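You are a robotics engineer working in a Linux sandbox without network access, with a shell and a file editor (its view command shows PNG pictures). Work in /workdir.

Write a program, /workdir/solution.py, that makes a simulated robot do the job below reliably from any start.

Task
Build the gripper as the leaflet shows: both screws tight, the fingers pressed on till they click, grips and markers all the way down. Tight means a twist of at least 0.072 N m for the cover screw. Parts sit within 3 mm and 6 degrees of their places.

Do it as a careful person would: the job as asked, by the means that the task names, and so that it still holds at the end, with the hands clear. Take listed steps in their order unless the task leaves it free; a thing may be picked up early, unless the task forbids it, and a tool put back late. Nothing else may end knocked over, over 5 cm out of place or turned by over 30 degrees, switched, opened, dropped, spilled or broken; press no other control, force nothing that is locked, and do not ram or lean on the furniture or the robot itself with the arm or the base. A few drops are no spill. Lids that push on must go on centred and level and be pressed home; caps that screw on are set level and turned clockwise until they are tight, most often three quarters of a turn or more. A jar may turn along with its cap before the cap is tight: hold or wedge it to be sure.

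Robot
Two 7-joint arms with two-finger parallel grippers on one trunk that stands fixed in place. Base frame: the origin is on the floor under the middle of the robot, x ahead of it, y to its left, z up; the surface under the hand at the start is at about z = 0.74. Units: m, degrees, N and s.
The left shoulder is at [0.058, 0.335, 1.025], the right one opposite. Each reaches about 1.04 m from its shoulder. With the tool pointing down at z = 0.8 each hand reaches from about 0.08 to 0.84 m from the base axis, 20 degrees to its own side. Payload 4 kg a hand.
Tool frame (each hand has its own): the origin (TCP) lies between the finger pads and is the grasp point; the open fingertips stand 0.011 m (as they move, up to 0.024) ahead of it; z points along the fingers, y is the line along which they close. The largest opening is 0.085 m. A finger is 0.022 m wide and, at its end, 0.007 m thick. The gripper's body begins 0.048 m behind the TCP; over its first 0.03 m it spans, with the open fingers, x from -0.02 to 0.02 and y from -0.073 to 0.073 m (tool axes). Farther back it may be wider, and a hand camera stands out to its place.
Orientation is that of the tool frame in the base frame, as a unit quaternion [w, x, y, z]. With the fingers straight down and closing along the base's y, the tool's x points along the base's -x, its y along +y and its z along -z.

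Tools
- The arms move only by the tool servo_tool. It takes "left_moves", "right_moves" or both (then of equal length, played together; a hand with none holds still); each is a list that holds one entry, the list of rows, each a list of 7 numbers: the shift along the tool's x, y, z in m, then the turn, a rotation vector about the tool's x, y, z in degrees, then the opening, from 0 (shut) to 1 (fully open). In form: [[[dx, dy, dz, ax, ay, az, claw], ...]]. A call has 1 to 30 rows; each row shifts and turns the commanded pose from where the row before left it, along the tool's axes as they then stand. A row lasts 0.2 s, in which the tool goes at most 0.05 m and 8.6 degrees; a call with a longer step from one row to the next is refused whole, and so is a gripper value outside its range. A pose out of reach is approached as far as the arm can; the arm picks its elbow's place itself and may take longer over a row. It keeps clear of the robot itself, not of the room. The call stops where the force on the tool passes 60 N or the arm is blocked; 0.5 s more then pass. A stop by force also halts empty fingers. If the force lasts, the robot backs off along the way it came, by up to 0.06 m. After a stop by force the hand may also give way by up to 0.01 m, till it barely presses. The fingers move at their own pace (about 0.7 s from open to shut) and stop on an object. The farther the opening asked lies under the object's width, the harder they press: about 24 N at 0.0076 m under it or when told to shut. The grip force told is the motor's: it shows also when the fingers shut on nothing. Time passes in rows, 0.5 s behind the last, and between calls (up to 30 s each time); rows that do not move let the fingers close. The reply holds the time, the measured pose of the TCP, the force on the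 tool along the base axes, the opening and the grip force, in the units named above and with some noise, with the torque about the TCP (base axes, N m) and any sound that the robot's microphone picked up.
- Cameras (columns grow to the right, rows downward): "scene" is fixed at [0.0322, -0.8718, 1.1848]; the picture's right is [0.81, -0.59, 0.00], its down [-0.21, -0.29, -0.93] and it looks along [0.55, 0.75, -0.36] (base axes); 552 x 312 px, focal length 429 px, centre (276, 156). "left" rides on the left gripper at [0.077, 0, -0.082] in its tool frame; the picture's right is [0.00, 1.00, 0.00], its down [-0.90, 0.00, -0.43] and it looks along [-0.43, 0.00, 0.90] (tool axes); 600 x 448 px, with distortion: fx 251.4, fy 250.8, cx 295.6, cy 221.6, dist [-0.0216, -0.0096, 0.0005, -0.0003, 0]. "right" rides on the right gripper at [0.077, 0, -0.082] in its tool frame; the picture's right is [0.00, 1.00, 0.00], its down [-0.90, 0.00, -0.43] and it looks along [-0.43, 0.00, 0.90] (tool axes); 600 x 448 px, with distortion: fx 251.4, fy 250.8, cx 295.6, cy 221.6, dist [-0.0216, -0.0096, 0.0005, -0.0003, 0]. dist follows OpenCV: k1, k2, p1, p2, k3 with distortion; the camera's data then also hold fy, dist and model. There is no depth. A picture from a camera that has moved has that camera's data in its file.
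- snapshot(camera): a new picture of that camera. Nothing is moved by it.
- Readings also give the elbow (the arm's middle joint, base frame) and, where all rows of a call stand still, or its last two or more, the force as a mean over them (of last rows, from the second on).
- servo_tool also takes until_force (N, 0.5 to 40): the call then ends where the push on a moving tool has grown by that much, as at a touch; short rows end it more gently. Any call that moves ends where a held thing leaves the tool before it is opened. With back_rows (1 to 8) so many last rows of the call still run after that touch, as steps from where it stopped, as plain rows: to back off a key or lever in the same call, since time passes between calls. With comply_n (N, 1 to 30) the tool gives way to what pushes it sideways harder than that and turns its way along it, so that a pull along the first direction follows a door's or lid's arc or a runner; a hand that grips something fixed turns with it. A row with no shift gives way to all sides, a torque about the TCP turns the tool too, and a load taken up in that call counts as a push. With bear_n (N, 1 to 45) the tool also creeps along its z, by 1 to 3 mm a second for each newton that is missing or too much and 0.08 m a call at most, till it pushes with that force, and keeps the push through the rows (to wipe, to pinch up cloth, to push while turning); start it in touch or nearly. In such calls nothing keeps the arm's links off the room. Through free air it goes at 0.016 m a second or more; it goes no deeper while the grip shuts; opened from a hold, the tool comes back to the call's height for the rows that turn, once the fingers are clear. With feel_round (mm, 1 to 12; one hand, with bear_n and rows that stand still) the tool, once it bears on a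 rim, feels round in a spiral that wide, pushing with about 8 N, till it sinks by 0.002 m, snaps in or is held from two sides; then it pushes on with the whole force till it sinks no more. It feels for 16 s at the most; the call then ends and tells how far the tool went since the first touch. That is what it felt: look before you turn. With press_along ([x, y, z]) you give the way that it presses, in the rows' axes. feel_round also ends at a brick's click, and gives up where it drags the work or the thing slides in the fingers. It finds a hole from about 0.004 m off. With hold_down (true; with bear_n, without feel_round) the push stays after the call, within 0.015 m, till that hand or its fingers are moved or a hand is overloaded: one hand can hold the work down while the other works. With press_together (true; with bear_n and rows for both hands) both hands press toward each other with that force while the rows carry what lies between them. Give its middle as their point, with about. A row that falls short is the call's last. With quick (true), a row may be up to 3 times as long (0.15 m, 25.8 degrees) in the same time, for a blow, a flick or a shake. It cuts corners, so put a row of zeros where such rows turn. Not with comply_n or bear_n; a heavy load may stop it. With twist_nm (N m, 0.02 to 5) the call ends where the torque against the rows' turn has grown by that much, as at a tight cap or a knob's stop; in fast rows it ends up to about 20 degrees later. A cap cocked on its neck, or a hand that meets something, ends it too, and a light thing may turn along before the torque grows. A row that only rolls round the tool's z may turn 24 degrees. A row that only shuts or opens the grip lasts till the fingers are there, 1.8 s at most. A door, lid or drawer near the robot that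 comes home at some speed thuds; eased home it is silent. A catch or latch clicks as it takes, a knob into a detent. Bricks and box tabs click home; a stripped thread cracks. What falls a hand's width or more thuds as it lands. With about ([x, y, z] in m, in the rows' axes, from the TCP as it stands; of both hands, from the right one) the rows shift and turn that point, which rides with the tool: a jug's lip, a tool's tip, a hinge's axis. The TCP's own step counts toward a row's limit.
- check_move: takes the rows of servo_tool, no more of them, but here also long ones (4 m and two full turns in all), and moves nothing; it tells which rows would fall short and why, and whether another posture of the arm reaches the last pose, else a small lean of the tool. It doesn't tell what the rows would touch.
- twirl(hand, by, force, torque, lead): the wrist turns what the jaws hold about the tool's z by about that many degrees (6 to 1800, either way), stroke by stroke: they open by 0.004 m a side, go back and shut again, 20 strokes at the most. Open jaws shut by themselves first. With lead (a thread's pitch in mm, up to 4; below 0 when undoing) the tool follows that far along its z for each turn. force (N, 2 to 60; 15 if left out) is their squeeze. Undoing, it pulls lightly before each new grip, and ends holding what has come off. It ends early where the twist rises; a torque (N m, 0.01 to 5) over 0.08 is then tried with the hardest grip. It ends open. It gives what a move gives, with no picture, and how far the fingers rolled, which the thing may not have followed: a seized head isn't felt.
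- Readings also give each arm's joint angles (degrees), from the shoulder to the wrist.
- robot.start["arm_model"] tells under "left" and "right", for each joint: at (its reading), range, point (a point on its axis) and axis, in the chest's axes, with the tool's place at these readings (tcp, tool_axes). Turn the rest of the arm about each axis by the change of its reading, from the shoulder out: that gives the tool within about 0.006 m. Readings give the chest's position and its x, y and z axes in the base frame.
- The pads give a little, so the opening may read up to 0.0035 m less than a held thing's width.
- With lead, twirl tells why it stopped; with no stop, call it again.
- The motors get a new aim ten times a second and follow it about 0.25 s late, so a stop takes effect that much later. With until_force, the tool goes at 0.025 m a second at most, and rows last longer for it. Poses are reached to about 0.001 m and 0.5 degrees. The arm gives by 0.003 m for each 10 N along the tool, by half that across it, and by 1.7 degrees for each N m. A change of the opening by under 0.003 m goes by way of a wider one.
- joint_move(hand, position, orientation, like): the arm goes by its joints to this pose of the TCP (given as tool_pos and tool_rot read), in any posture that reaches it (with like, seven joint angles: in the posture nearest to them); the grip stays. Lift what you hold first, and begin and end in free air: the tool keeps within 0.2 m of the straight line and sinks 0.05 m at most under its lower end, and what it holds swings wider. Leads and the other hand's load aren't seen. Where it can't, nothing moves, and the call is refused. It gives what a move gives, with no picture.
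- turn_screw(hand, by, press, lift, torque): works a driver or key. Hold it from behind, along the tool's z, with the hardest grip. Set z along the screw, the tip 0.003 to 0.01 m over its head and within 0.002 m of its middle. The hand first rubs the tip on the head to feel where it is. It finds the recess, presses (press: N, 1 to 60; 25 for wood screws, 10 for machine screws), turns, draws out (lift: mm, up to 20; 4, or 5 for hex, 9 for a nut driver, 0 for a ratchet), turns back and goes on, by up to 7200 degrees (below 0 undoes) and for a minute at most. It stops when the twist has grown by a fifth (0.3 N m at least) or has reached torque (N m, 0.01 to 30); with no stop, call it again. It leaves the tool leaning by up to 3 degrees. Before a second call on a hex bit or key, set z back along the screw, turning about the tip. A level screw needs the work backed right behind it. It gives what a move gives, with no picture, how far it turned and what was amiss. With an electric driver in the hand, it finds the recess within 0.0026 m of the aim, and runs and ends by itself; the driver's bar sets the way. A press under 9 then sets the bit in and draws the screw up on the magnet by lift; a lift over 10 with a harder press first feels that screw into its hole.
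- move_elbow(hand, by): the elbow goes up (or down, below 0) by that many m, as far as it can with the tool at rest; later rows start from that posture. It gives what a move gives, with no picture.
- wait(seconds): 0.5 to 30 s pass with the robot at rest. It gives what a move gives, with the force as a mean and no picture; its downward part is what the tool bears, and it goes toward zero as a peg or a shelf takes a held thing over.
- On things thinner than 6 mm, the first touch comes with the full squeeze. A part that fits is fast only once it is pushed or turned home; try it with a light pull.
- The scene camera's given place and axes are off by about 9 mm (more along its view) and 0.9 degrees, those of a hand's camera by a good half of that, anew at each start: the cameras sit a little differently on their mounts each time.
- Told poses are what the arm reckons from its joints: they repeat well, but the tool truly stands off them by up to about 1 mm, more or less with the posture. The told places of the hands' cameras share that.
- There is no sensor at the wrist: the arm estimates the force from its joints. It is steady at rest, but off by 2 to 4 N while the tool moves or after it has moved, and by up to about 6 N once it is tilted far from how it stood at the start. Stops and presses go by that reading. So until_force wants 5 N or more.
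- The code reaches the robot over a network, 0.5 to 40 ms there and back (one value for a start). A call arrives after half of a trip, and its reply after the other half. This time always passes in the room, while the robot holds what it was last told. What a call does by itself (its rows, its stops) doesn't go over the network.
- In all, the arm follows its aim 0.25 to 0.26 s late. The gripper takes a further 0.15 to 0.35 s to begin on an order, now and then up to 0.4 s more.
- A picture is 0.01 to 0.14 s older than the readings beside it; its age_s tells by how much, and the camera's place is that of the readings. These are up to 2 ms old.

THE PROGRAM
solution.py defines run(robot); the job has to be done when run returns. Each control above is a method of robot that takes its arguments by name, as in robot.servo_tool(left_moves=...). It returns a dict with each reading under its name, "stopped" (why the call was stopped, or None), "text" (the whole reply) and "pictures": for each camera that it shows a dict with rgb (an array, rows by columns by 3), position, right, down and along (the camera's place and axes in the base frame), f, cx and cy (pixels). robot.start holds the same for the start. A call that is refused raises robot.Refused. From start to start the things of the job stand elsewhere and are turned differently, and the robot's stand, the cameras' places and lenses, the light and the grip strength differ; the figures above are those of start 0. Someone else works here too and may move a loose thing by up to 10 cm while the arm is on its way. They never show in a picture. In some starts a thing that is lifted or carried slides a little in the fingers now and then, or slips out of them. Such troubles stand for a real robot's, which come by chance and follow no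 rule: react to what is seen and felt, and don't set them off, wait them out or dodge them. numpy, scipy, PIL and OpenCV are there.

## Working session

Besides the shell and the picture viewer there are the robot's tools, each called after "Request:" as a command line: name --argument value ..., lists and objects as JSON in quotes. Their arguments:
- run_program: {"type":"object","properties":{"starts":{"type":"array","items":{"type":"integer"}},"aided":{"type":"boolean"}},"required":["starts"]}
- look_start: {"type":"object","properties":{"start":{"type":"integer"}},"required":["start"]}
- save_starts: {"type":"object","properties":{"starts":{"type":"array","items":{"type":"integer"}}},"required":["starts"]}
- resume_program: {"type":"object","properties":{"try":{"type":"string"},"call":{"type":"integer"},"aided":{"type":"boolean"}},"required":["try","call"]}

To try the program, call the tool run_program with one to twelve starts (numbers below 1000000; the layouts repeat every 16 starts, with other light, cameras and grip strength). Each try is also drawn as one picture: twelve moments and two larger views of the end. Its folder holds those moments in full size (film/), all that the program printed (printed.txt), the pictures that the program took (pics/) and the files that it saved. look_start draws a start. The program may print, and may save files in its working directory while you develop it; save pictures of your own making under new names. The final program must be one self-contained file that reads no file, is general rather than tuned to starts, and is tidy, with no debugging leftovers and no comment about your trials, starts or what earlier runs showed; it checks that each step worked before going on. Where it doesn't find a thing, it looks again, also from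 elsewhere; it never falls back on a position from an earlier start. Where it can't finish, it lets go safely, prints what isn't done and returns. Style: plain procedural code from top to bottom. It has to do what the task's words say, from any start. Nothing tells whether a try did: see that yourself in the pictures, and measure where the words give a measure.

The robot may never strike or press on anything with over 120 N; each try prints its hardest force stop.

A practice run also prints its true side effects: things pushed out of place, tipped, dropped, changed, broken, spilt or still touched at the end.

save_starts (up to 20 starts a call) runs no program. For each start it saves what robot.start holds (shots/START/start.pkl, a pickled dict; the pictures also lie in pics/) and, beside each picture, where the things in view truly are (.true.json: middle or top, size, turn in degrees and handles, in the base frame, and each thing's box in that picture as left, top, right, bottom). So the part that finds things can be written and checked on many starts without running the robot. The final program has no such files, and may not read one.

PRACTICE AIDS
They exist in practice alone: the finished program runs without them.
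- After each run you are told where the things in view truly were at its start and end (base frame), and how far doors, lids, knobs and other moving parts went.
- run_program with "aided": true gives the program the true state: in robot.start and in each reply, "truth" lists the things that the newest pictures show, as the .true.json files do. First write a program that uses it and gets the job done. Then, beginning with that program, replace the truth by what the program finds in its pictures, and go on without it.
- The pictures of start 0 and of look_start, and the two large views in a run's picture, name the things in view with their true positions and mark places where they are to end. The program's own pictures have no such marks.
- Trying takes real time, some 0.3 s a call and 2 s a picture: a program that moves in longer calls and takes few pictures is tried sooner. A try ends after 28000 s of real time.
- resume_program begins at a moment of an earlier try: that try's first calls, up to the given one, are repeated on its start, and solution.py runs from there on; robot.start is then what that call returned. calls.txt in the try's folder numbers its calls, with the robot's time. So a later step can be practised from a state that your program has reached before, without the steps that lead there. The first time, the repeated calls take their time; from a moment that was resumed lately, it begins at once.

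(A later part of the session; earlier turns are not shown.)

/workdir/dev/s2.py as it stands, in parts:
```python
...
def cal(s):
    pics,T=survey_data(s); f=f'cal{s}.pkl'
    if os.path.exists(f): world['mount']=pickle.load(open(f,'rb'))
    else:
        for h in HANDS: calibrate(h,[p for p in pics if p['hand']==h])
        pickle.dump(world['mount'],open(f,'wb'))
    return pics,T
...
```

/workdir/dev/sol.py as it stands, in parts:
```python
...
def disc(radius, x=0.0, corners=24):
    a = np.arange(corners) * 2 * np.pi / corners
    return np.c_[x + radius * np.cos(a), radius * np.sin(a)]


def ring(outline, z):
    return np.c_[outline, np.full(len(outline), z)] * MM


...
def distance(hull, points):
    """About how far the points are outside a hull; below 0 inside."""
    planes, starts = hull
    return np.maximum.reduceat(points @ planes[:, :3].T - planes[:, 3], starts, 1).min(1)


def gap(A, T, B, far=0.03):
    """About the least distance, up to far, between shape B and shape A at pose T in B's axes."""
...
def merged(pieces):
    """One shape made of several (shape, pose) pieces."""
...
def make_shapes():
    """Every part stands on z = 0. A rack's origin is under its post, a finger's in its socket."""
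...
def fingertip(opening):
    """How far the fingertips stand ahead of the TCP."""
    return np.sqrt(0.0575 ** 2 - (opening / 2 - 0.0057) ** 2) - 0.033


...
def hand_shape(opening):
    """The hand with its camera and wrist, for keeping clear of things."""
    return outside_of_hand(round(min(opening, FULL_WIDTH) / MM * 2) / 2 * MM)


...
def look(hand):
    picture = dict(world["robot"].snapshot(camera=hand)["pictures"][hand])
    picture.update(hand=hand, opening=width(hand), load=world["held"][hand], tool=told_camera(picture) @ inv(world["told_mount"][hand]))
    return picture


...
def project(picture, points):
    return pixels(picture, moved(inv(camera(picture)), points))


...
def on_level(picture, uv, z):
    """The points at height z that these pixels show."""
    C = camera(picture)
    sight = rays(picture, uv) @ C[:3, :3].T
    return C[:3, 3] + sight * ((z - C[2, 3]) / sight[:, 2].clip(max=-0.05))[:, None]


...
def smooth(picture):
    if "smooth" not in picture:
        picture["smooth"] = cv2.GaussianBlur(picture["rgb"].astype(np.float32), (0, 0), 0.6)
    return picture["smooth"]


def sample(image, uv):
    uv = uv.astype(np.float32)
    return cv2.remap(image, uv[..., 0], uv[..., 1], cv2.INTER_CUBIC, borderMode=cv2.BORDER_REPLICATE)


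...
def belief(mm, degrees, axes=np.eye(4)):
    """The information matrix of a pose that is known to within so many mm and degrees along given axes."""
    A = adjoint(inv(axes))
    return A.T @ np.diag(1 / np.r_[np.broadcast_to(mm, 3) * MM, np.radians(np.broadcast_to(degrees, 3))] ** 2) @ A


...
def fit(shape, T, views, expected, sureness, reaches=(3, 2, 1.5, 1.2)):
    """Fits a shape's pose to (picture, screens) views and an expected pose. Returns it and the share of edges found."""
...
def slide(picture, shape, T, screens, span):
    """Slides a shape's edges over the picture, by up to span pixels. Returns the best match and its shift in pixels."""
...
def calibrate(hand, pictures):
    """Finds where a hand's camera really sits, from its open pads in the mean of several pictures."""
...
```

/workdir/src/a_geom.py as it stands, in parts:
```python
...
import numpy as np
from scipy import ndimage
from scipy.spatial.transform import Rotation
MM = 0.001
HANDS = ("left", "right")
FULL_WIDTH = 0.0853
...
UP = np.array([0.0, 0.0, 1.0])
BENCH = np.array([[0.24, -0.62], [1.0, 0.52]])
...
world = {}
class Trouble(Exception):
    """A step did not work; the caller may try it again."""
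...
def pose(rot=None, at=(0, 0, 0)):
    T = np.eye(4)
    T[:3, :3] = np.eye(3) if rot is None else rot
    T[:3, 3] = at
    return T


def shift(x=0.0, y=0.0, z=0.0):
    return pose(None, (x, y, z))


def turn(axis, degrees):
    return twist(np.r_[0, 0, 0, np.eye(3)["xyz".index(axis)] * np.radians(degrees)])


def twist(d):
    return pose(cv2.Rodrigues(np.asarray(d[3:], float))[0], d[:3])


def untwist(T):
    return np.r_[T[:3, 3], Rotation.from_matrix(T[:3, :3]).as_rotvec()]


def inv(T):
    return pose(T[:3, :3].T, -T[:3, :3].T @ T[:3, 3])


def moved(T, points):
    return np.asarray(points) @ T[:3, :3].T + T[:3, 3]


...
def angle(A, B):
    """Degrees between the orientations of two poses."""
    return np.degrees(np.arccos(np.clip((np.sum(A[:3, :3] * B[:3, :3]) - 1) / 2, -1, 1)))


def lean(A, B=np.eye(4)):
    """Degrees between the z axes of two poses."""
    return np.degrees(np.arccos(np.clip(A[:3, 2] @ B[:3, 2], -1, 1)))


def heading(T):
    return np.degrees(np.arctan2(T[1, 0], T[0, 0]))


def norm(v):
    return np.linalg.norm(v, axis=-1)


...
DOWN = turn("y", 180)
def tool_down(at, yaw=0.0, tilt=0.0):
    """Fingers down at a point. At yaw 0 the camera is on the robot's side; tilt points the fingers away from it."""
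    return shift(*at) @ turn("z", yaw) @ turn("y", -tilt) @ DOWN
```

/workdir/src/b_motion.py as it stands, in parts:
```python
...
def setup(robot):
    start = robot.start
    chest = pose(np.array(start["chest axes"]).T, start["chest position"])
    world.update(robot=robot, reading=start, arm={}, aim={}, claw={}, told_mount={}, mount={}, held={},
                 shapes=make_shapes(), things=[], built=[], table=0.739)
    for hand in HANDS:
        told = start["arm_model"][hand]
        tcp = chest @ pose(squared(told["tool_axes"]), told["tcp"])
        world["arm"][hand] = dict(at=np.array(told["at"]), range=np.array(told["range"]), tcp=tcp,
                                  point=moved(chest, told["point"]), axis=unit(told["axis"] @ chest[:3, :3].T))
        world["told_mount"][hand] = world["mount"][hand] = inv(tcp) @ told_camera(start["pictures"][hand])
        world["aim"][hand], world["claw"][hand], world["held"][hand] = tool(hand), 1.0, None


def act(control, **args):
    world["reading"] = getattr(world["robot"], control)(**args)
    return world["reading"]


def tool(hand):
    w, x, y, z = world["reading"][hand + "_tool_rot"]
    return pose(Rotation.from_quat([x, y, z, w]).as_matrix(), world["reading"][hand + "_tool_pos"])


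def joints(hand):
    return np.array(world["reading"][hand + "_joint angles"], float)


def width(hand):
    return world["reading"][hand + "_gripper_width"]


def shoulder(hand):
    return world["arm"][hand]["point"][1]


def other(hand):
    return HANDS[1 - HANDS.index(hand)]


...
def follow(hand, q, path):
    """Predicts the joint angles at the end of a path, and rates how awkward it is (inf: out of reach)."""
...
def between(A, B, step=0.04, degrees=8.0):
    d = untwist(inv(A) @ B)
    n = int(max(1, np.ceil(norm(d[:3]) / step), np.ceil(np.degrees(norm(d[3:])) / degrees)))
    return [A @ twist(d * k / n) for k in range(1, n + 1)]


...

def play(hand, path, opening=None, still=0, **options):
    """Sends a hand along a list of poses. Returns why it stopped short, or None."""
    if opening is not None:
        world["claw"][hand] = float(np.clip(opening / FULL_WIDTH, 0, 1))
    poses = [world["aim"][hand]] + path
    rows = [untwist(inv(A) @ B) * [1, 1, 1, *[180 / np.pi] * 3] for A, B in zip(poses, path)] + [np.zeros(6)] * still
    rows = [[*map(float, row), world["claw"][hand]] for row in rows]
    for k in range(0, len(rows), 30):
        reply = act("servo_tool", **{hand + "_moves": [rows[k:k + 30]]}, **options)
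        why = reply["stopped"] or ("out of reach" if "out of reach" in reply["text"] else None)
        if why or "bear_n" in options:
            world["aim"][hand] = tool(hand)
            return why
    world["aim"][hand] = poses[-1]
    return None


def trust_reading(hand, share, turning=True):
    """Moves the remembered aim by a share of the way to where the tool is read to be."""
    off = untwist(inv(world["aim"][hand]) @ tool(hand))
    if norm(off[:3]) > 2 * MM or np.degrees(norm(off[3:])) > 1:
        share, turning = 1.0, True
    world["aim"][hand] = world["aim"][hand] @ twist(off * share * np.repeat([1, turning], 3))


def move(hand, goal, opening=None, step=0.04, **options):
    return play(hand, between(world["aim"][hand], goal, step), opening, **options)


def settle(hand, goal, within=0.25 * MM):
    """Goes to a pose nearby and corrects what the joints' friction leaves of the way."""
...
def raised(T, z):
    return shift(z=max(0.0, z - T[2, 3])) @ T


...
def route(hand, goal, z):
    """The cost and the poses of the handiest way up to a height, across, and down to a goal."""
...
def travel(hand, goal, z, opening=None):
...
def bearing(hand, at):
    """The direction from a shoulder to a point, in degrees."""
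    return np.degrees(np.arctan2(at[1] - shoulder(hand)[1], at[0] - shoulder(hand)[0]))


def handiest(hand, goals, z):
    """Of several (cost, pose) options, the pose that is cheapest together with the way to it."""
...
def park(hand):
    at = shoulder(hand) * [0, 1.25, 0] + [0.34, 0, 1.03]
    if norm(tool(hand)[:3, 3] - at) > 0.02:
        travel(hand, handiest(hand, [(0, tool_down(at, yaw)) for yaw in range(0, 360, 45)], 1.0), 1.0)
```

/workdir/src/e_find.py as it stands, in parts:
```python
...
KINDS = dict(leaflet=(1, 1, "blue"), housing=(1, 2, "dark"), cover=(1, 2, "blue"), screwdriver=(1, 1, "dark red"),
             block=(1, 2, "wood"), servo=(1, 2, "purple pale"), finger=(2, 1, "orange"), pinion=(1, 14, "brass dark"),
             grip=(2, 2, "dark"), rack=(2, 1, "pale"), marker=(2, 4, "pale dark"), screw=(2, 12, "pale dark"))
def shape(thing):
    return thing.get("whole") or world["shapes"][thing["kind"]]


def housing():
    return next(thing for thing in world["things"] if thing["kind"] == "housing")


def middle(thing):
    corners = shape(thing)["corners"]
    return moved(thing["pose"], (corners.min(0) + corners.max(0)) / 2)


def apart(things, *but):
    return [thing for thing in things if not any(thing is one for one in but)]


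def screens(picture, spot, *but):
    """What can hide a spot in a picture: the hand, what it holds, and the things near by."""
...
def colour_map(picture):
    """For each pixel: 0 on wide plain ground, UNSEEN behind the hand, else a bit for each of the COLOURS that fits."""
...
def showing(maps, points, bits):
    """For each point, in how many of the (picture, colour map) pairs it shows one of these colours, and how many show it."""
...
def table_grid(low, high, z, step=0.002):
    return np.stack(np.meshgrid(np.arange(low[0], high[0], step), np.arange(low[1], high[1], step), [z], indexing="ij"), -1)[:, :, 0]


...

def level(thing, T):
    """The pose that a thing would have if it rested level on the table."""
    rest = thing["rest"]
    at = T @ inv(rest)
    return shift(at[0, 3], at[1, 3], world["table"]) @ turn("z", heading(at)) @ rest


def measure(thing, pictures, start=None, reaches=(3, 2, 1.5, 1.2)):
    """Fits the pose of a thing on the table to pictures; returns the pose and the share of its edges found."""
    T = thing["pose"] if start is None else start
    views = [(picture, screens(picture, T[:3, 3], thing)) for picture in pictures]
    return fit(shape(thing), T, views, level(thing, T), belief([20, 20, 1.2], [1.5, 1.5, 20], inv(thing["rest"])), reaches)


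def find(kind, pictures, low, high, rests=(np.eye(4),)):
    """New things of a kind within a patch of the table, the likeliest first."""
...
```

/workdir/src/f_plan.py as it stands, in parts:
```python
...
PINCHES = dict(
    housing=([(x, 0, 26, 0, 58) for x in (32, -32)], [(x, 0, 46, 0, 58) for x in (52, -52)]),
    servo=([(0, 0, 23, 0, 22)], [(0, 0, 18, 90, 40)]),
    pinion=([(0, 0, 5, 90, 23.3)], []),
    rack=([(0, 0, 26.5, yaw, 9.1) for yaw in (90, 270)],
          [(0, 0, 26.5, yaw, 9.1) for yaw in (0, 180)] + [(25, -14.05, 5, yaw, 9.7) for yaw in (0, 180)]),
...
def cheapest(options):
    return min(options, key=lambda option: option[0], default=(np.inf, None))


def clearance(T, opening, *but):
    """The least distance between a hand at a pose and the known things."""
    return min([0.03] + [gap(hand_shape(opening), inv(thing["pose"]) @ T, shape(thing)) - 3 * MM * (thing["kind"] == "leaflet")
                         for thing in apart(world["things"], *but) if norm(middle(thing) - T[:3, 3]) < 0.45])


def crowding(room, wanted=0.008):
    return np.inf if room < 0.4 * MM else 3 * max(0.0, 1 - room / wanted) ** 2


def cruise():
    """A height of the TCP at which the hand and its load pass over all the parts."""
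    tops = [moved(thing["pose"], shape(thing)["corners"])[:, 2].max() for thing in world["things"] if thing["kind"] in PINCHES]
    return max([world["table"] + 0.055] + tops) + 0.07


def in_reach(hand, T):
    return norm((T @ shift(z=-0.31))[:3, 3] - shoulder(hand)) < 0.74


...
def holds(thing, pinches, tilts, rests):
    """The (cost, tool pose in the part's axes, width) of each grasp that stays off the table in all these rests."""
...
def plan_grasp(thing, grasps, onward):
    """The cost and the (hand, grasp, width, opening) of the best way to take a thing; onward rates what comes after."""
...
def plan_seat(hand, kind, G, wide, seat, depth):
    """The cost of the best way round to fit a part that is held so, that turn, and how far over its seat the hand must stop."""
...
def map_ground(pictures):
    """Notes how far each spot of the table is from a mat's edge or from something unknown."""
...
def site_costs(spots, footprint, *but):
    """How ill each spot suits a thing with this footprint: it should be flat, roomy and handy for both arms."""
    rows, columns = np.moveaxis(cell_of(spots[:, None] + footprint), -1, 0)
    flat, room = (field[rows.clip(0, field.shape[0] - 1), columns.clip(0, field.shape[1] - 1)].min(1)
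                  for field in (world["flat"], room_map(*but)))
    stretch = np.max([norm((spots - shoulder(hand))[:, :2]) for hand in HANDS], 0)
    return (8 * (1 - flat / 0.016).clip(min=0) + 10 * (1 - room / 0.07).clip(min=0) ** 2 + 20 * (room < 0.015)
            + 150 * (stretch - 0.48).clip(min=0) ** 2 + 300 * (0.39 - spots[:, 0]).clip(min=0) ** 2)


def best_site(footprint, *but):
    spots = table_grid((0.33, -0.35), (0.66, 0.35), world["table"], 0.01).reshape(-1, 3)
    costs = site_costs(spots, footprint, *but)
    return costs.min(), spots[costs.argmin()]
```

View /workdir/v/a.png

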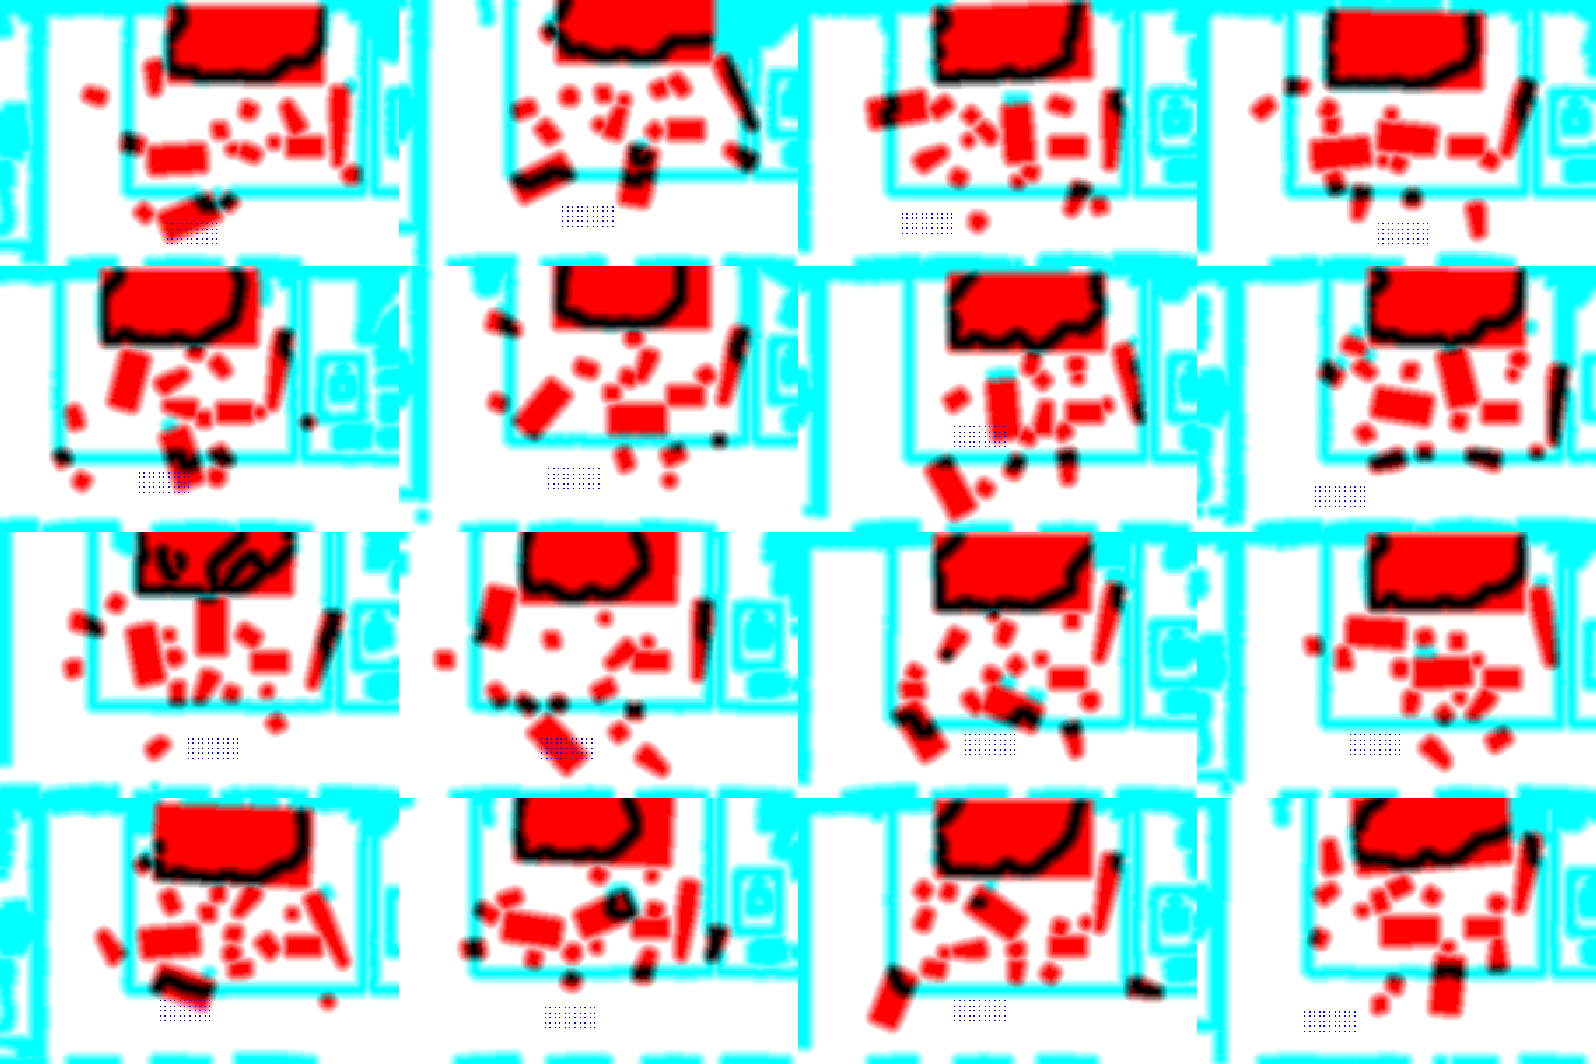

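```bash
cd /workdir && cat > src/g_look.py <<'E'
# ---------------------------------------------------------------- keeping track of things

def known(kind):
    return [thing for thing in world["things"] + world["built"] + list(world["held"].values()) if thing and thing["kind"] == kind]


def loose(kind):
    return [thing for thing in world["things"] if thing["kind"] == kind]


def forget(thing):
    world["things"] = apart(world["things"], thing)
    world["last_seen"][thing["kind"]] = thing["pose"]


def present(thing, pictures, T):
    """The share of a thing's inside, at a pose, in which the pictures show something other than plain ground."""
    yes, seen = showing([(picture, colour_map(picture)) for picture in pictures], moved(T, shape(thing)["probes"]), -1)
    return (yes.sum() + 1) / (seen.sum() + 1)


def candidates(kind, pictures, low, high, fallen):
    """What find gives, rated lower where a close look has found nothing before."""
    found = find(kind, pictures, low, high, rests_of(kind) if fallen else [np.eye(4)])
    for thing in found:
        thing["rating"] -= 0.15 * sum(was == kind and norm(spot - middle(thing)) < 0.008 for was, spot in world["doubts"])
    return sorted(found, key=lambda thing: -thing["rating"])


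def take_stock(pictures, low, high, fallen=()):
    """Forgets the things that the pictures show to be gone, and finds the missing ones in a patch of the table."""
    for thing in world["things"]:
        if thing["kind"] != "leaflet" and present(thing, pictures, thing["pose"]) < 0.45:
            forget(thing)
    for kind, (count, _, _) in KINDS.items():
        missing = count - len(known(kind))
        if missing > 0:
            found = candidates(kind, pictures, low, high, kind in fallen)
            say("found", kind, [(round(thing["rating"], 2), np.round(middle(thing), 3), round(lean(thing["rest"]))) for thing in found[:3]])
            world["things"] += [thing for thing in found if thing["rating"] > 0.33][:missing]


def sweep(aside=0.0):
    """Pictures of the whole table."""
    pictures, row = [], [(0.42, 0.94, 0), (0.57, 0.94, 0), (0.70, 0.96, 12)]
    for hand, lanes in (("right", (-0.38, -0.12)), ("left", (0.36, 0.12))):
        park(other(hand))
        for y, stops in zip(lanes, (row, row[::-1])):
            for x, z, tilt in stops:
                goals = [(abs(yaw) / 30, tool_down((x - aside, y + aside, z), yaw, tilt)) for yaw in (0, -15, 15, -30, 30)]
                travel(hand, handiest(hand, goals, z), z, FULL_WIDTH)
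                pictures.append(look(hand))
    return pictures


def survey():
    pictures = sweep()
    for hand in HANDS:
        say("cal", calibrate(hand, [picture for picture in pictures if picture["hand"] == hand]))
    take_stock(pictures, *BENCH)
    map_ground(pictures)


def look_round(spot):
    """Close pictures of the table round a spot."""
    hand = min(HANDS, key=lambda hand: norm(spot - shoulder(hand)) + bool(world["held"][hand]))
    park(other(hand))
    pictures = []
    for dx, dy in ((0.03, 0.06), (0.03, -0.06), (-0.05, -0.05), (-0.05, 0.05)):
        goals = []
        for yaw, tilt, up in itertools.product((0, -30, 30, -60, 60, 180), (0, 20, 40), (0.095, 0.13, 0.17)):
            T = shift(spot[0] + dx, spot[1] + dy, world["table"]) @ tool_down((0, 0, 0), bearing(hand, spot) + yaw, tilt) @ shift(z=-up)
            if in_reach(hand, T) and T[2, 3] > world["table"] + 0.085 and clearance(T, FULL_WIDTH) > 0.02:
                goals.append((abs(yaw) / 60 + tilt / 30 + up * 15, T))
        try:
            travel(hand, handiest(hand, goals, cruise()), cruise(), None if world["held"][hand] else FULL_WIDTH)
            pictures.append(look(hand))
        except Trouble:
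            continue
    return pictures


def search(kind):
    """Looks for a part where it was last, then wherever something like it shows on the whole table."""
    spots = [world["last_seen"].pop(kind)[:3, 3]] if kind in world["last_seen"] else []
    for aside in (0.04, -0.03, None):
        for spot in spots:
            take_stock(look_round(spot), spot[:2] - 0.15, spot[:2] + 0.15, [kind])
            if loose(kind):
                return
        if aside:
            spots = [middle(thing) for thing in candidates(kind, sweep(aside), *BENCH, True)[:3]]
    raise Trouble("no " + kind + " is to be seen")


def slid_over(picture, thing, span):
    """The poses, the best first, at which a thing fits a picture when it is slid and turned a little on the table."""
    found, centre = [], middle(thing)
    hiding = screens(picture, centre, thing)
    for yaw in (0, -7, 7, -14, 14):
        if abs(yaw) < 180 / KINDS[thing["kind"]][1]:
            T = shift(*centre) @ turn("z", yaw) @ shift(*-centre) @ thing["pose"]
            match, step = slide(picture, shape(thing), T, hiding, span)
            found.append((-match, shift(*on_level(picture, project(picture, centre) + step, centre[2])[0] - centre) @ T))
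    return [T for _, T in sorted(found, key=lambda option: option[0])]


def bar_contrast(picture, T):
    """How much darker a marker's top is along the place of its bar than beside it."""
    lines = moved(T, np.array([ring([(x, y) for y in (-3, -1, 1, 3)], 18.1) for x in (-2.03, -4.07, 0.5)]))
    return sample(smooth(picture), project(picture, lines)).mean((1, 2)) @ [-2, 1, 1]


def confirm(thing, picture):
    """Measures a thing in a close picture, or forgets it if it isn't there."""
    fits = [measure(thing, [picture], T) for T in [thing["pose"]] + slid_over(picture, thing, 14)[:2]]
    T, support = max(fits, key=lambda result: result[1])
    if thing["kind"] == "marker" and lean(T) < 30:
        T, support = measure(thing, [picture], max((T @ turn("z", a) for a in (0, 90, 180, 270)), key=lambda S: bar_contrast(picture, S)))
    say("confirm", thing, T, support)
    if support < 0.38 or present(thing, [picture], T) < 0.6:
        forget(thing)
        world["doubts"].append((thing["kind"], middle(thing)))
        raise Trouble("the " + thing["kind"] + " is not where it was")
    thing["pose"] = T


def check_hold(hand, picture):
    """Measures how the part lies in the fingers. It can only have slid along the pads or turned between them."""
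    thing = world["held"][hand]
    thing["pose"] = expected = picture["tool"] @ thing["in_hand"]
    pads = picture["tool"] @ shift(z=0.015)
    views = [(picture, screens(picture, pads[:3, 3], thing))]
    T, support = fit(shape(thing), expected, views, expected, belief([0.8, 0.2, 0.3], [0.5, 1.2, 1], inv(expected) @ pads))
    say("hold", thing, T, support, picture["tool"])
    thing["in_hand"] = inv(picture["tool"]) @ T


def assembled(parts):
    return merged([(world["shapes"]["shell"], np.eye(4))] + [(shape(part), part["seat"]) for part in parts])


def rebuild():
    """Makes one shape of the housing and what is fitted to it."""
    world["shapes"]["housing"] = assembled(world["built"])


def check_work(pictures):
    """Measures where the housing stands."""
    work = housing()
    if len(pictures) == 1:
        confirm(work, pictures[0])
    views = [(picture, screens(picture, middle(work), work)) for picture in pictures]
    T, support = fit(shape(work), work["pose"], views, level(work, work["pose"]), belief([20, 20, 1], [0.15, 0.15, 20]))
    say("work", work, T, support)
    work["pose"] = T


def upright(T):
    return shift(*T[:3, 3]) @ turn("z", heading(T))


def fit_fitted(parts, pictures, steps, sureness):
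    """How parts that move as one have moved on the housing from their seats, and the share of their edges found."""
    work, origin = housing(), parts[-1]["seat"]
    model = merged([(shape(part), inv(origin) @ part["seat"]) for part in parts])
    others = assembled(apart(world["built"], *parts))["hull"], work["pose"]
    views = [(picture, screens(picture, middle(work), work) + [others]) for picture in pictures]
    expected = work["pose"] @ upright(origin)
    fits = [fit(model, work["pose"] @ shift(*step) @ origin, views, expected, sureness) for step in steps]
    T, support = max(fits, key=lambda result: result[1] - 10 * norm(result[0][:3, 3] - expected[:3, 3]))
    return inv(work["pose"]) @ T @ inv(origin), support


def check_parent(parent, pictures):
    """Measures a fitted part again, along with all that slides with it."""
    parts = [part for part in world["built"] if part["root"] == parent["root"]]
    steps = [(x * MM, 0, 0) for x in (0, -2.5, 2.5)]
    change, support = fit_fitted(parts, pictures, steps, belief([2, 0.5, 0.15], [0.5, 0.5, 1.5]))
    say("parent", dict(parent, pose=parent["seat"]), change @ parent["seat"], support)
    if support > 0.3:
        for part in parts:
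            part["seat"] = change @ part["seat"]
        rebuild()
E
cat > src/h_work.py <<'E'
# ---------------------------------------------------------------- taking and putting

def grasp(thing, hand, G, wide, opening):
    """Looks at a thing from close by and shuts the fingers on it."""
    planned = thing["pose"]
    travel(hand, planned @ G @ shift(z=-0.065), cruise(), opening)
    above = look(hand)
    confirm(thing, above)
    if angle(planned, thing["pose"]) > 25 or clearance(thing["pose"] @ G, opening, thing) < 0:
        raise Trouble("the " + thing["kind"] + " needs another grasp")
    move(hand, thing["pose"] @ G @ shift(z=-0.06))
    if move(hand, thing["pose"] @ G @ shift(z=-0.003), step=0.005, until_force=9, still=1):
        raise Trouble("something is in the fingers' way")
    T, support = measure(thing, [above, look(hand)])
    say("between", thing, T, support)
    thing["pose"] = T
    settle(hand, T @ G, 0.4 * MM)
    play(hand, [], 0.0, still=2)
    say("width", width(hand), wide, world["reading"][hand + "_grasp_force"])
    if not -3.5 * MM < width(hand) - wide < 2 * MM:
        play(hand, [], opening, still=2)
        raise Trouble("the fingers did not close on the " + thing["kind"])


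def pick(thing, rest, hand, G, wide, opening):
    """Takes a thing up; rest is the way up in which it can be put down again."""
    park(other(hand))
    grasp(thing, hand, G, wide, opening)
    pads = shift(z=0.015)
    off = untwist(inv(tool(hand) @ pads) @ thing["pose"] @ G @ pads)
    thing.update(in_hand=pads @ twist(off * [1, 0, 1, 0, 1, 0]) @ inv(G @ pads), wide=width(hand), rest=rest)
    forget(thing)
    world["held"][hand] = thing
    move(hand, shift(z=0.02) @ world["aim"][hand], step=0.007)


def let_go(hand):
    world["held"][hand] = None
    play(hand, [], width(hand) + 0.008, still=2)
    move(hand, shift(z=0.021) @ world["aim"][hand], step=0.007)


def footprint(thing):
    """Points that cover a thing on its site: the housing lies crosswise there, other things any way round."""
    if thing["kind"] == "housing":
        return table_grid((-0.029, -0.071), (0.03, 0.072), 0, 0.0142).reshape(-1, 3)
    radius = norm(np.ptp(moved(thing["rest"], shape(thing)["corners"]), axis=0)[:2]) / 2
    return np.concatenate([ring(disc(share * radius / MM), 0) for share in (0.3, 0.7, 1)])


def set_down(hand):
    """Puts what a hand holds on a free spot of the table."""
    thing = world["held"][hand]
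    spot, centre = best_site(footprint(thing))[1], middle(dict(thing, pose=thing["rest"])) * [1, 1, 0]
    ends = [shift(*spot) @ turn("z", yaw) @ shift(*-centre) @ thing["rest"] @ inv(thing["in_hand"])
            for yaw in ((90, 270) if thing["kind"] == "housing" else range(0, 360, 30))]
    above = handiest(hand, [(crowding(clearance(T, thing["wide"] + 0.008), 0.02), shift(z=0.015) @ T)
                            for T in ends if in_reach(hand, T)], cruise())
    end = shift(z=-0.015) @ above @ thing["in_hand"]
    travel(hand, above, cruise())
    check_hold(hand, look(hand))
    move(hand, shift(z=0.006) @ end @ inv(thing["in_hand"]), step=0.005)
    move(hand, shift(z=-0.005) @ end @ inv(thing["in_hand"]), step=0.001, until_force=5, still=1)
    thing["pose"] = level(thing, tool(hand) @ thing["in_hand"])
    say("set_down", thing, tool(hand) @ thing["in_hand"], 0)
    let_go(hand)
    world["things"].append(thing)


def plan_move(thing):
    """The cost, the next rest and the grasp for moving a thing: to stand upright if that can be, else nearer to that."""
    pinches = sum(PINCHES[thing["kind"]], [])
    for rest in sorted(rests_of(thing["kind"]), key=lean):
        if lean(rest) < max(1, lean(thing["rest"]) - 45):
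            cost, plan = plan_grasp(thing, holds(thing, pinches, range(-165, 181, 15), [thing["rest"], rest]), lambda *_: 0)
            if plan:
                return cost, rest, plan
    return np.inf, None, None


def shift_aside(thing):
    _, rest, plan = plan_move(thing)
    if plan is None:
        raise Trouble("the fingers cannot get at the " + thing["kind"])
    pick(thing, rest, *plan)
    set_down(plan[0])


def recover():
    """After a trouble: puts down what the hands hold and draws them back."""
    for hand in HANDS:
        try:
            if world["held"][hand]:
                move(hand, raised(world["aim"][hand], cruise()), step=0.01)
                set_down(hand)
            elif tool(hand)[2, 3] < cruise():
                let_go(hand)
        except Trouble as trouble:
            say("recover", str(trouble))


def insist(step, *args, tries=8):
    """Tries a step until it works."""
    for _ in range(tries - 1):
        try:
            return step(*args)
        except Trouble as trouble:
            say("TROUBLE", str(trouble))
            recover()
    return step(*args)


def place_housing():
    """Makes sure that the housing stands crosswise on a flat spot that both hands reach."""
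    if not loose("housing"):
        search("housing")
    work = housing()
    points = footprint(work)
    here = site_costs(work["pose"][None, :3, 3], moved(turn("z", heading(work["pose"]) - 90), points), work)[0]
    if here + 8 * work["pose"][0, 0] ** 2 + lean(work["pose"]) / 5 > best_site(points, work)[0] + 2.5:
        shift_aside(work)


# ---------------------------------------------------------------- fitting the parts

# how far each part travels from its first touch to its seat, in mm, and the push that takes it home, in N
FITS = dict(servo=(45, 10), pinion=(10, 10), rack=(10.5, 9), cover=(23.5, 10), screw=(11.7, 7), finger=(14.5, 25),
            grip=(18.5, 16), marker=(9, 14))


def seat_of(kind, parent, place):
    """Where a part belongs, in the housing's axes; place is given in the axes of its parent, if it has one."""
    entry = shift(z=FITS[kind][0] * MM)
    return upright(parent["seat"] @ place @ entry) @ inv(entry) if parent else place


def fetch(kind, seat):
    """Takes up a part so that it can be fitted, by way of another spot if need be. Returns the hand."""
    depth, tilts = FITS[kind][0] * MM, range(-60, 61, 15) if kind == "screw" else [0]
    for _ in range(4):
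        if not loose(kind):
            search(kind)
        options = [(*plan_grasp(thing, holds(thing, PINCHES[kind][0], tilts, [thing["rest"], np.eye(4)]),
                                lambda hand, G, wide: plan_seat(hand, kind, G, wide, seat, depth)[0]), thing) for thing in loose(kind)]
        cost, plan, thing = cheapest(options)
        say("plan", kind, cost, plan and (plan[0], plan[2:], round(lean(plan[1], DOWN))))
        if plan:
            pick(thing, np.eye(4), *plan)
            return plan[0]
        shift_aside(min(loose(kind), key=lambda thing: plan_move(thing)[0]))
    raise Trouble("the " + kind + " cannot be taken the right way")


def tool_over(hand, seat, height):
    """The tool's pose that puts the part in its fingers at a height over a seat."""
    return housing()["pose"] @ seat @ shift(z=height) @ inv(world["held"][hand]["in_hand"])


def height_over(hand, seat):
    return (inv(housing()["pose"] @ seat) @ tool(hand) @ world["held"][hand]["in_hand"])[2, 3]


def take_aim(hand, parent, place):
    """Looks at the part and its seat from the side and from just over it. Returns the seat."""
    kind, pictures = world["held"][hand]["kind"], []
    depth = FITS[kind][0] * MM
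    for height, aside in ((0.04, 0.065 if kind == "cover" else 0.04), (0.008, 0)):
        goal = tool_over(hand, seat_of(kind, parent, place), depth + height)
        travel(hand, raised(goal @ shift(y=aside), cruise()) if aside else goal, min(cruise(), tool(hand)[2, 3]) if pictures else cruise())
        pictures.append(look(hand))
        check_hold(hand, pictures[-1])
        check_work(pictures)
        if parent:
            check_parent(parent, pictures)
    return seat_of(kind, parent, place)


def lower_home(hand, seat, short, feeling):
    """Lowers the part into its seat, all but a short way. Tells whether it got there."""
    kind = world["held"][hand]["kind"]
    depth, push = FITS[kind][0] * MM, FITS[kind][1]
    settle(hand, tool_over(hand, seat, depth + 0.0015))
    say("entry", hand, seat)
    move(hand, tool_over(hand, seat, short - 0.002), step=0.0012, until_force=7, still=1)
    say("down", hand, seat)
    if feeling and height_over(hand, seat) > short + 0.003:
        along = tool(hand)[:3, :3].T @ -UP
        play(hand, [], still=2, bear_n=min(push, 10), feel_round=3, press_along=along.tolist())
        say("felt", hand, seat)
    if push > 10 or height_over(hand, seat) > short + 0.0016:
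        move(hand, shift(z=-height_over(hand, seat) + short - push * 0.0006) @ world["aim"][hand], step=0.001, until_force=push, still=1)
        say("pressed", hand, seat)
    return height_over(hand, seat) < short + 0.002


def inspect(hand, part):
    """Looks at a fitted part from two sides. Returns the pose that it has on the housing, and how well that fits."""
    start, pictures = world["aim"][hand], []
    for goal in (start @ shift(z=-0.02), raised(start @ shift(y=-0.035), cruise())):
        travel(hand, goal, goal[2, 3])
        pictures.append(look(hand))
    check_work(pictures)
    change, support = fit_fitted([part], pictures, [(0, 0, z * MM) for z in (0, 3, 6)], belief([1.5, 1.5, 3], [1.5, 1.5, 3]))
    say("inspect", dict(part, pose=part["seat"]), change @ part["seat"], support)
    return change @ part["seat"], support


def press_on(hand, part, force):
    """Presses on the top of a fitted part with the shut fingers."""
    corners = shape(part)["corners"]
    top = housing()["pose"] @ part["seat"] @ shift(*corners[corners[:, 2] > corners[:, 2].max() - 0.1 * MM].mean(0))
    goals = [top @ tool_down((0, 0, fingertip(0) + 0.01), yaw) for yaw in range(0, 360, 45)]
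    travel(hand, handiest(hand, [(crowding(clearance(T @ shift(z=0.008), 0)), T) for T in goals], cruise()), cruise(), 0.0)
    move(hand, world["aim"][hand] @ shift(z=0.012 + force * 0.0006), step=0.0012, until_force=force, still=1)
    move(hand, raised(world["aim"][hand], top[2, 3] + 0.045), step=0.01)


def seated(part, T, support):
    off = inv(part["seat"]) @ T
    return support > 0.3 and off[2, 3] < 1.4 * MM and norm(off[:2, 3]) < 2.5 * MM and lean(off) < (6 if part["kind"] == "screw" else 3.5)


def add(kind, parent, place):
    """Fetches a part, fits it and checks that it sits. Returns it."""
    place_housing()
    hand = fetch(kind, seat_of(kind, parent, place))
    part, depth, snaps = world["held"][hand], FITS[kind][0] * MM, world["snaps"]
    _, S, short = plan_seat(hand, kind, inv(part["in_hand"]), part["wide"], seat_of(kind, parent, place), depth)
    if S is None:
        raise Trouble("the " + kind + " cannot be fitted as it is held")
    for attempt in range(3):
        seat = take_aim(hand, parent, place @ S)
        if lower_home(hand, seat, short, attempt > 0):
            break
        move(hand, tool_over(hand, seat, depth + 0.01), step=0.004)
    else:
        raise Trouble("the " + kind + " does not go in")
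    let_go(hand)
    part.update(seat=seat, root=parent["root"] if parent else len(world["built"]))
    world["built"].append(part)
    rebuild()
    T, support = inspect(hand, part)
    if support > 0.3 and (not seated(part, T, support) or kind == "finger" and world["snaps"] == snaps):
        press_on(hand, dict(part, seat=T), FITS[kind][1] + 8)
        T, support = inspect(hand, part)
    if not (world["snaps"] > snaps if kind == "finger" else seated(part, T, support)):
        world["built"].pop()
        rebuild()
        part.update(pose=housing()["pose"] @ T, rest=shift(z=T[2, 3]))
        world["things"].append(part)
        raise Trouble("the " + kind + " does not sit right")
    if seated(part, T, support):
        part["seat"] = shift(*T[:2, 3], seat[2, 3]) @ turn("z", heading(T))
        rebuild()
    return part


# ---------------------------------------------------------------- the screws

STROKE = 84
COVER_TOP = 60.4 * MM


def head_grasp(screw, yaw):
    """The tool's pose, in the housing's axes, at the start of a stroke on a screw's head."""
    return tool_down((*screw["seat"][:2, 3], COVER_TOP + fingertip(0.009)), yaw) @ turn("z", -STROKE / 2)


def plan_strokes(screw, holder, G, wide):
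    """The cost and the yaw of turning a screw with one hand while the other holds the housing."""
    hand, options = other(holder), []
    for yaw in (0, 180):
        T = head_grasp(screw, yaw)
        room = min(gap(hand_shape(0.016), inv(G) @ T @ turn("z", a), hand_shape(wide + 0.012), 0.06) for a in (0, STROKE / 2, STROKE))
        T = housing()["pose"] @ T
        cost, path = route(hand, T, cruise()) if room > 0.02 else (np.inf, None)
        if path:
            options.append((cost + crowding(room - 0.015, 0.04) + follow(hand, joints(hand), path + between(T, T @ turn("z", STROKE)))[1], yaw))
    return cheapest(options)


def stroke(hand, start, count):
    """Turns what is under the fingers clockwise: shut, turn, open, turn back."""
    there = between(start, start @ turn("z", STROKE), degrees=21.1)
    path = [start] + there + there[-1:] + there[-2::-1] + [start]
    if play(hand, path * count, ([0.0] * (len(there) + 1) + [0.015] * (len(there) + 1)) * count):
        raise Trouble("the hand was stopped at the screw")


def tighten(screw):
    place_housing()
    for hand in HANDS:
        park(hand)
    work = housing()
    plan = plan_grasp(work, holds(work, PINCHES["housing"][1], (-60, -50, -40, 40, 50, 60), [np.eye(4)]),
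                      lambda *hold: plan_strokes(screw, *hold)[0])[1]
    if plan is None:
        raise Trouble("the housing cannot be held for screwing")
    holder, hand, yaw = plan[0], other(plan[0]), plan_strokes(screw, *plan[:3])[1]
    say("brace", holder, yaw, lean(plan[1], DOWN))
    grasp(work, *plan)
    pictures = []
    for height, aside in ((0.06, 0.03), (0.015, 0)):
        goal = work["pose"] @ shift(np.sign(screw["seat"][0, 3]) * aside, 0, height) @ head_grasp(screw, yaw)
        travel(hand, goal, cruise() if aside else goal[2, 3], 0.015)
        pictures.append(look(hand))
        check_work(pictures)
    change, support = fit_fitted([screw], pictures, [(0, 0, z * MM) for z in (0, -2, -4)], belief([0.4, 0.4, 3], 1))
    say("head", dict(screw, pose=screw["seat"]), change @ screw["seat"], support)
    screw["seat"] = upright(change @ screw["seat"])
    start = work["pose"] @ head_grasp(screw, yaw)
    settle(hand, start @ shift(z=-0.003))
    move(hand, start @ shift(z=0.005), step=0.0005, until_force=5, still=1)
    touch = (inv(start) @ tool(hand))[2, 3]
    say("touch", touch)
    start = start @ shift(z=np.clip(touch, -MM, MM) - 1.2 * MM)
    settle(hand, start)
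    for batch in range(12):
        if batch in (1, 8, 9, 11):
            move(hand, start @ turn("z", 15), still=1)
            reply = act("twirl", hand=hand, by=50, force=15, lead=0.7, torque=0.1)
            world["aim"][hand] = tool(hand)
            move(hand, start, 0.015, still=1)
        if abs(joints(hand)[2]) > 50:
            act("move_elbow", hand=hand, by=0.08)
            world["aim"][hand] = tool(hand)
            settle(hand, start)
        stroke(hand, start, 3)
        picture = look(hand)
        change, support = fit_fitted([screw], [picture], [(0, 0, -0.3 * MM)], belief([0.1, 0.1, 3], 0.3))
        screw["seat"] = upright(change @ screw["seat"])
        say("strokes", batch, screw["seat"][:3, 3] / MM, support, joints(hand), untwist(inv(start) @ tool(hand))[:3] / MM)
    rebuild()
    let_go(hand)
    park(hand)
    let_go(holder)
E
cat > src/z_run.py <<'E'
# ---------------------------------------------------------------- the job

def build():
    survey()
    servo = insist(add, "servo", None, shift(z=8.05 * MM))
    pinion = insist(add, "pinion", servo, shift(z=34.1 * MM))
    lag = np.radians((heading(pinion["seat"]) + 180 / 14) % (360 / 14) - 180 / 14) * 10.5 * MM
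    racks = [insist(add, "rack", None, turn("z", yaw) @ shift(-36 * MM + lag, 0, 42.3 * MM)) for yaw in (0, 180)]
    cover = insist(add, "cover", None, shift(z=52.7 * MM))
    holes = [np.array([x * MM, 0, 0]) for x in (60, -60)]
    screws = [insist(add, "screw", None, shift(*(hole + min(moved(cover["seat"], holes), key=lambda p: norm(p - hole)))[:2] / 2, 48.7 * MM))
              for hole in holes]
    for screw in screws:
        insist(tighten, screw)
    fingers = [insist(add, "finger", rack, shift(z=19.4 * MM)) for rack in racks]
    for finger in fingers:
        insist(add, "grip", finger, shift(2.23 * MM, 0, 36 * MM))
    for finger, yaw in zip(fingers, (0, 180)):
        insist(add, "marker", finger, shift(-21.1 * MM, 0, 13.6 * MM) @ turn("z", yaw))


def run(robot):
    setup(robot)
    try:
        build()
    except Trouble as trouble:
        print("Not finished:", trouble)
        recover()
    for hand in HANDS:
        park(hand)
E
python - <<'E'
p='/workdir/src/b_motion.py'; s=open(p).read()
s=s.replace('''shapes=make_shapes(), things=[], built=[], table=0.739)''','''shapes=make_shapes(), things=[], built=[], last_seen={}, doubts=[], snaps=0, table=0.739)
    world["shapes"]["shell"] = world["shapes"]["housing"]''')
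s=s.replace('''    world["reading"] = getattr(world["robot"], control)(**args)
''','''    try:
        world["reading"] = getattr(world["robot"], control)(**args)
    except world["robot"].Refused as refusal:
        raise Trouble("the robot refused a call: " + str(refusal))
    world["snaps"] += any(line.startswith("heard") and "snap" in line for line in world["reading"]["text"].split("\\n"))
''')
a=s.index('def play'); b=s.index('def trust_reading')
s=s[:a]+'''def play(hand, path, opening=None, still=0, **options):
    """Sends a hand along a list of poses, with one opening for all or one for each. Returns why it stopped short, or None."""
    poses = [world["aim"][hand]] + path
    poses += poses[-1:] * still
    claws = np.broadcast_to(world["claw"][hand] if opening is None else np.clip(np.divide(opening, FULL_WIDTH), 0, 1), len(poses) - 1)
    rows = [[*(untwist(inv(A) @ B) * np.repeat([1, 180 / np.pi], 3)).round(9).tolist(), float(claw)]
            for A, B, claw in zip(poses, poses[1:], claws)]
    world["claw"][hand], why = claws[-1], None
    for k in range(0, len(rows), 30):
        reply = act("servo_tool", **{hand + "_moves": [rows[k:k + 30]]}, **options)
        why = reply["stopped"] or ("out of reach" if "out of reach" in reply["text"] else None)
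        world["aim"][hand] = tool(hand) if why or "bear_n" in options else poses[min(k + 30, len(rows))]
        load = world["held"][hand]
        if load and width(hand) < load["wide"] - 0.004:
            world["held"][hand], world["last_seen"][load["kind"]] = None, tool(hand) @ load["in_hand"]
            raise Trouble("the " + load["kind"] + " slipped out of the fingers")
        if why:
            break
    return why


'''+s[b:]
open(p,'w').write(s)
p='/workdir/src/e_find.py'; s=open(p).read()
s=s.replace('''    return thing.get("whole") or world["shapes"][thing["kind"]]''','''    return world["shapes"][thing["kind"]]''')
s=s.replace('''def level(thing, T):''','''def rests_of(kind):
    """The poses in which a thing can rest on the table, upright first."""
    model, rests = world["shapes"][kind], [np.eye(4)]
    corners = model["corners"]
    inner = np.stack(np.meshgrid(*np.linspace(corners.min(0), corners.max(0), 25).T), -1).reshape(-1, 3)
    centre, faces = inner[distance(model["hull"], inner) < 0].mean(0), spatial.ConvexHull(corners).equations
    for face in sorted(faces, key=lambda face: abs(face[1]) - face[:3] @ centre - face[3]):
        rest = pose(Rotation.align_vectors([-UP], [face[:3]])[0].as_matrix(), -face[3] * UP)
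        foot = centre - face[:3] * (face[:3] @ centre + face[3])
        sides = faces[faces[:, :3] @ face[:3] < 0.9999]
        stable = ((sides[:, :3] @ foot + sides[:, 3]) / norm(np.cross(sides[:, :3], face[:3])).clip(min=1e-6)).max() < -0.04 * norm(foot - centre)
        turns = KINDS[kind][1]
        if stable and all(np.degrees(np.arccos(np.clip((rest @ turn("z", 360 * k / turns))[2, :3] @ one[2, :3], -1, 1))) > 16
                          for one in rests for k in range(turns)):
            rests.append(rest)
    return rests


def level(thing, T):''')
open(p,'w').write(s)
p='/workdir/src/a_geom.py'; s=open(p).read()
s=s.replace('from scipy import ndimage','from scipy import ndimage, spatial')
open(p,'w').write(s)
p='/workdir/src/f_plan.py'; s=open(p).read()
s=s.replace("room / 0.07).clip","room / 0.065).clip").replace("150 * (stretch","250 * (stretch")
open(p,'w').write(s)
E
python build.py && cd dev && cat > pl2.py <<'E'
from s2 import cal
from dbg import *
sol.say=lambda *a:None
pics,T=cal(0)
for k in PINCHES:
    t0=time.time(); R=rests_of(k); print(k,len(R),[ (np.round(r[2,:3],2).tolist(),round(r[2,3]*1e3,1)) for r in R],'%.2f'%(time.time()-t0))
E
OMP_NUM_THREADS=1 python pl2.py
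```

```text
1636 lines
housing 4 [([0.0, 0.0, 1.0], np.float64(0.0)), ([-0.0, 0.0, -1.0], np.float64(52.5)), ([1.0, 0.0, 0.0], np.float64(71.0)), ([-0.0, -1.0, 0.0], np.float64(29.0))] 0.03
servo 5 [([0.0, 0.0, 1.0], np.float64(0.0)), ([1.0, 0.0, 0.0], np.float64(20.0)), ([-0.55, 0.0, -0.83], np.float64(37.8)), ([-0.0, 0.0, -1.0], np.float64(44.0)), ([-0.0, -1.0, 0.0], np.float64(11.0))] 0.09
pinion 3 [([0.0, 0.0, 1.0], np.float64(0.0)), ([-0.0, 0.0, -1.0], np.float64(9.9)), ([1.0, 0.0, 0.0], np.float64(11.6))] 0.15
rack 5 [([0.0, 0.0, 1.0], np.float64(0.0)), ([0.99, 0.0, -0.14], np.float64(9.0)), ([0.0, 0.84, -0.54], np.float64(21.2)), ([-0.28, -0.95, -0.16], np.float64(10.6)), ([0.0, 1.0, 0.0], np.float64(18.9))] 0.03
cover 4 [([0.0, 0.0, 1.0], np.float64(0.0)), ([-0.0, 0.0, -1.0], np.float64(7.8)), ([-1.0, 0.0, 0.0], np.float64(71.0)), ([0.0, 1.0, 0.0], np.float64(29.0))] 0.01
screw 3 [([0.0, 0.0, 1.0], np.float64(0.0)), ([-0.0, 0.0, -1.0], np.float64(20.0)), ([-0.98, -0.13, 0.15], np.float64(1.9))] 0.13
finger 6 [([0.0, 0.0, 1.0], np.float64(0.0)), ([-1.0, 0.0, 0.0], np.float64(8.6)), ([0.8, 0.0, -0.59], np.float64(32.9)), ([0.39, 0.0, 0.92], np.float64(3.4)), ([0.0, 1.0, 0.0], np.float64(8.5)), ([-0.0, -1.0, 0.0], np.float64(8.5))] 0.02
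grip 4 [([0.0, 0.0, 1.0], np.float64(0.0)), ([1.0, 0.0, 0.0], np.float64(8.0)), ([-0.0, 0.0, -1.0], np.float64(23.9)), ([0.0, 1.0, 0.0], np.float64(10.0))] 0.01
marker 3 [([0.0, 0.0, 1.0], np.float64(0.0)), ([-1.0, 0.0, 0.0], np.float64(9.0)), ([-0.0, 0.0, -1.0], np.float64(18.1))] 0.01
```

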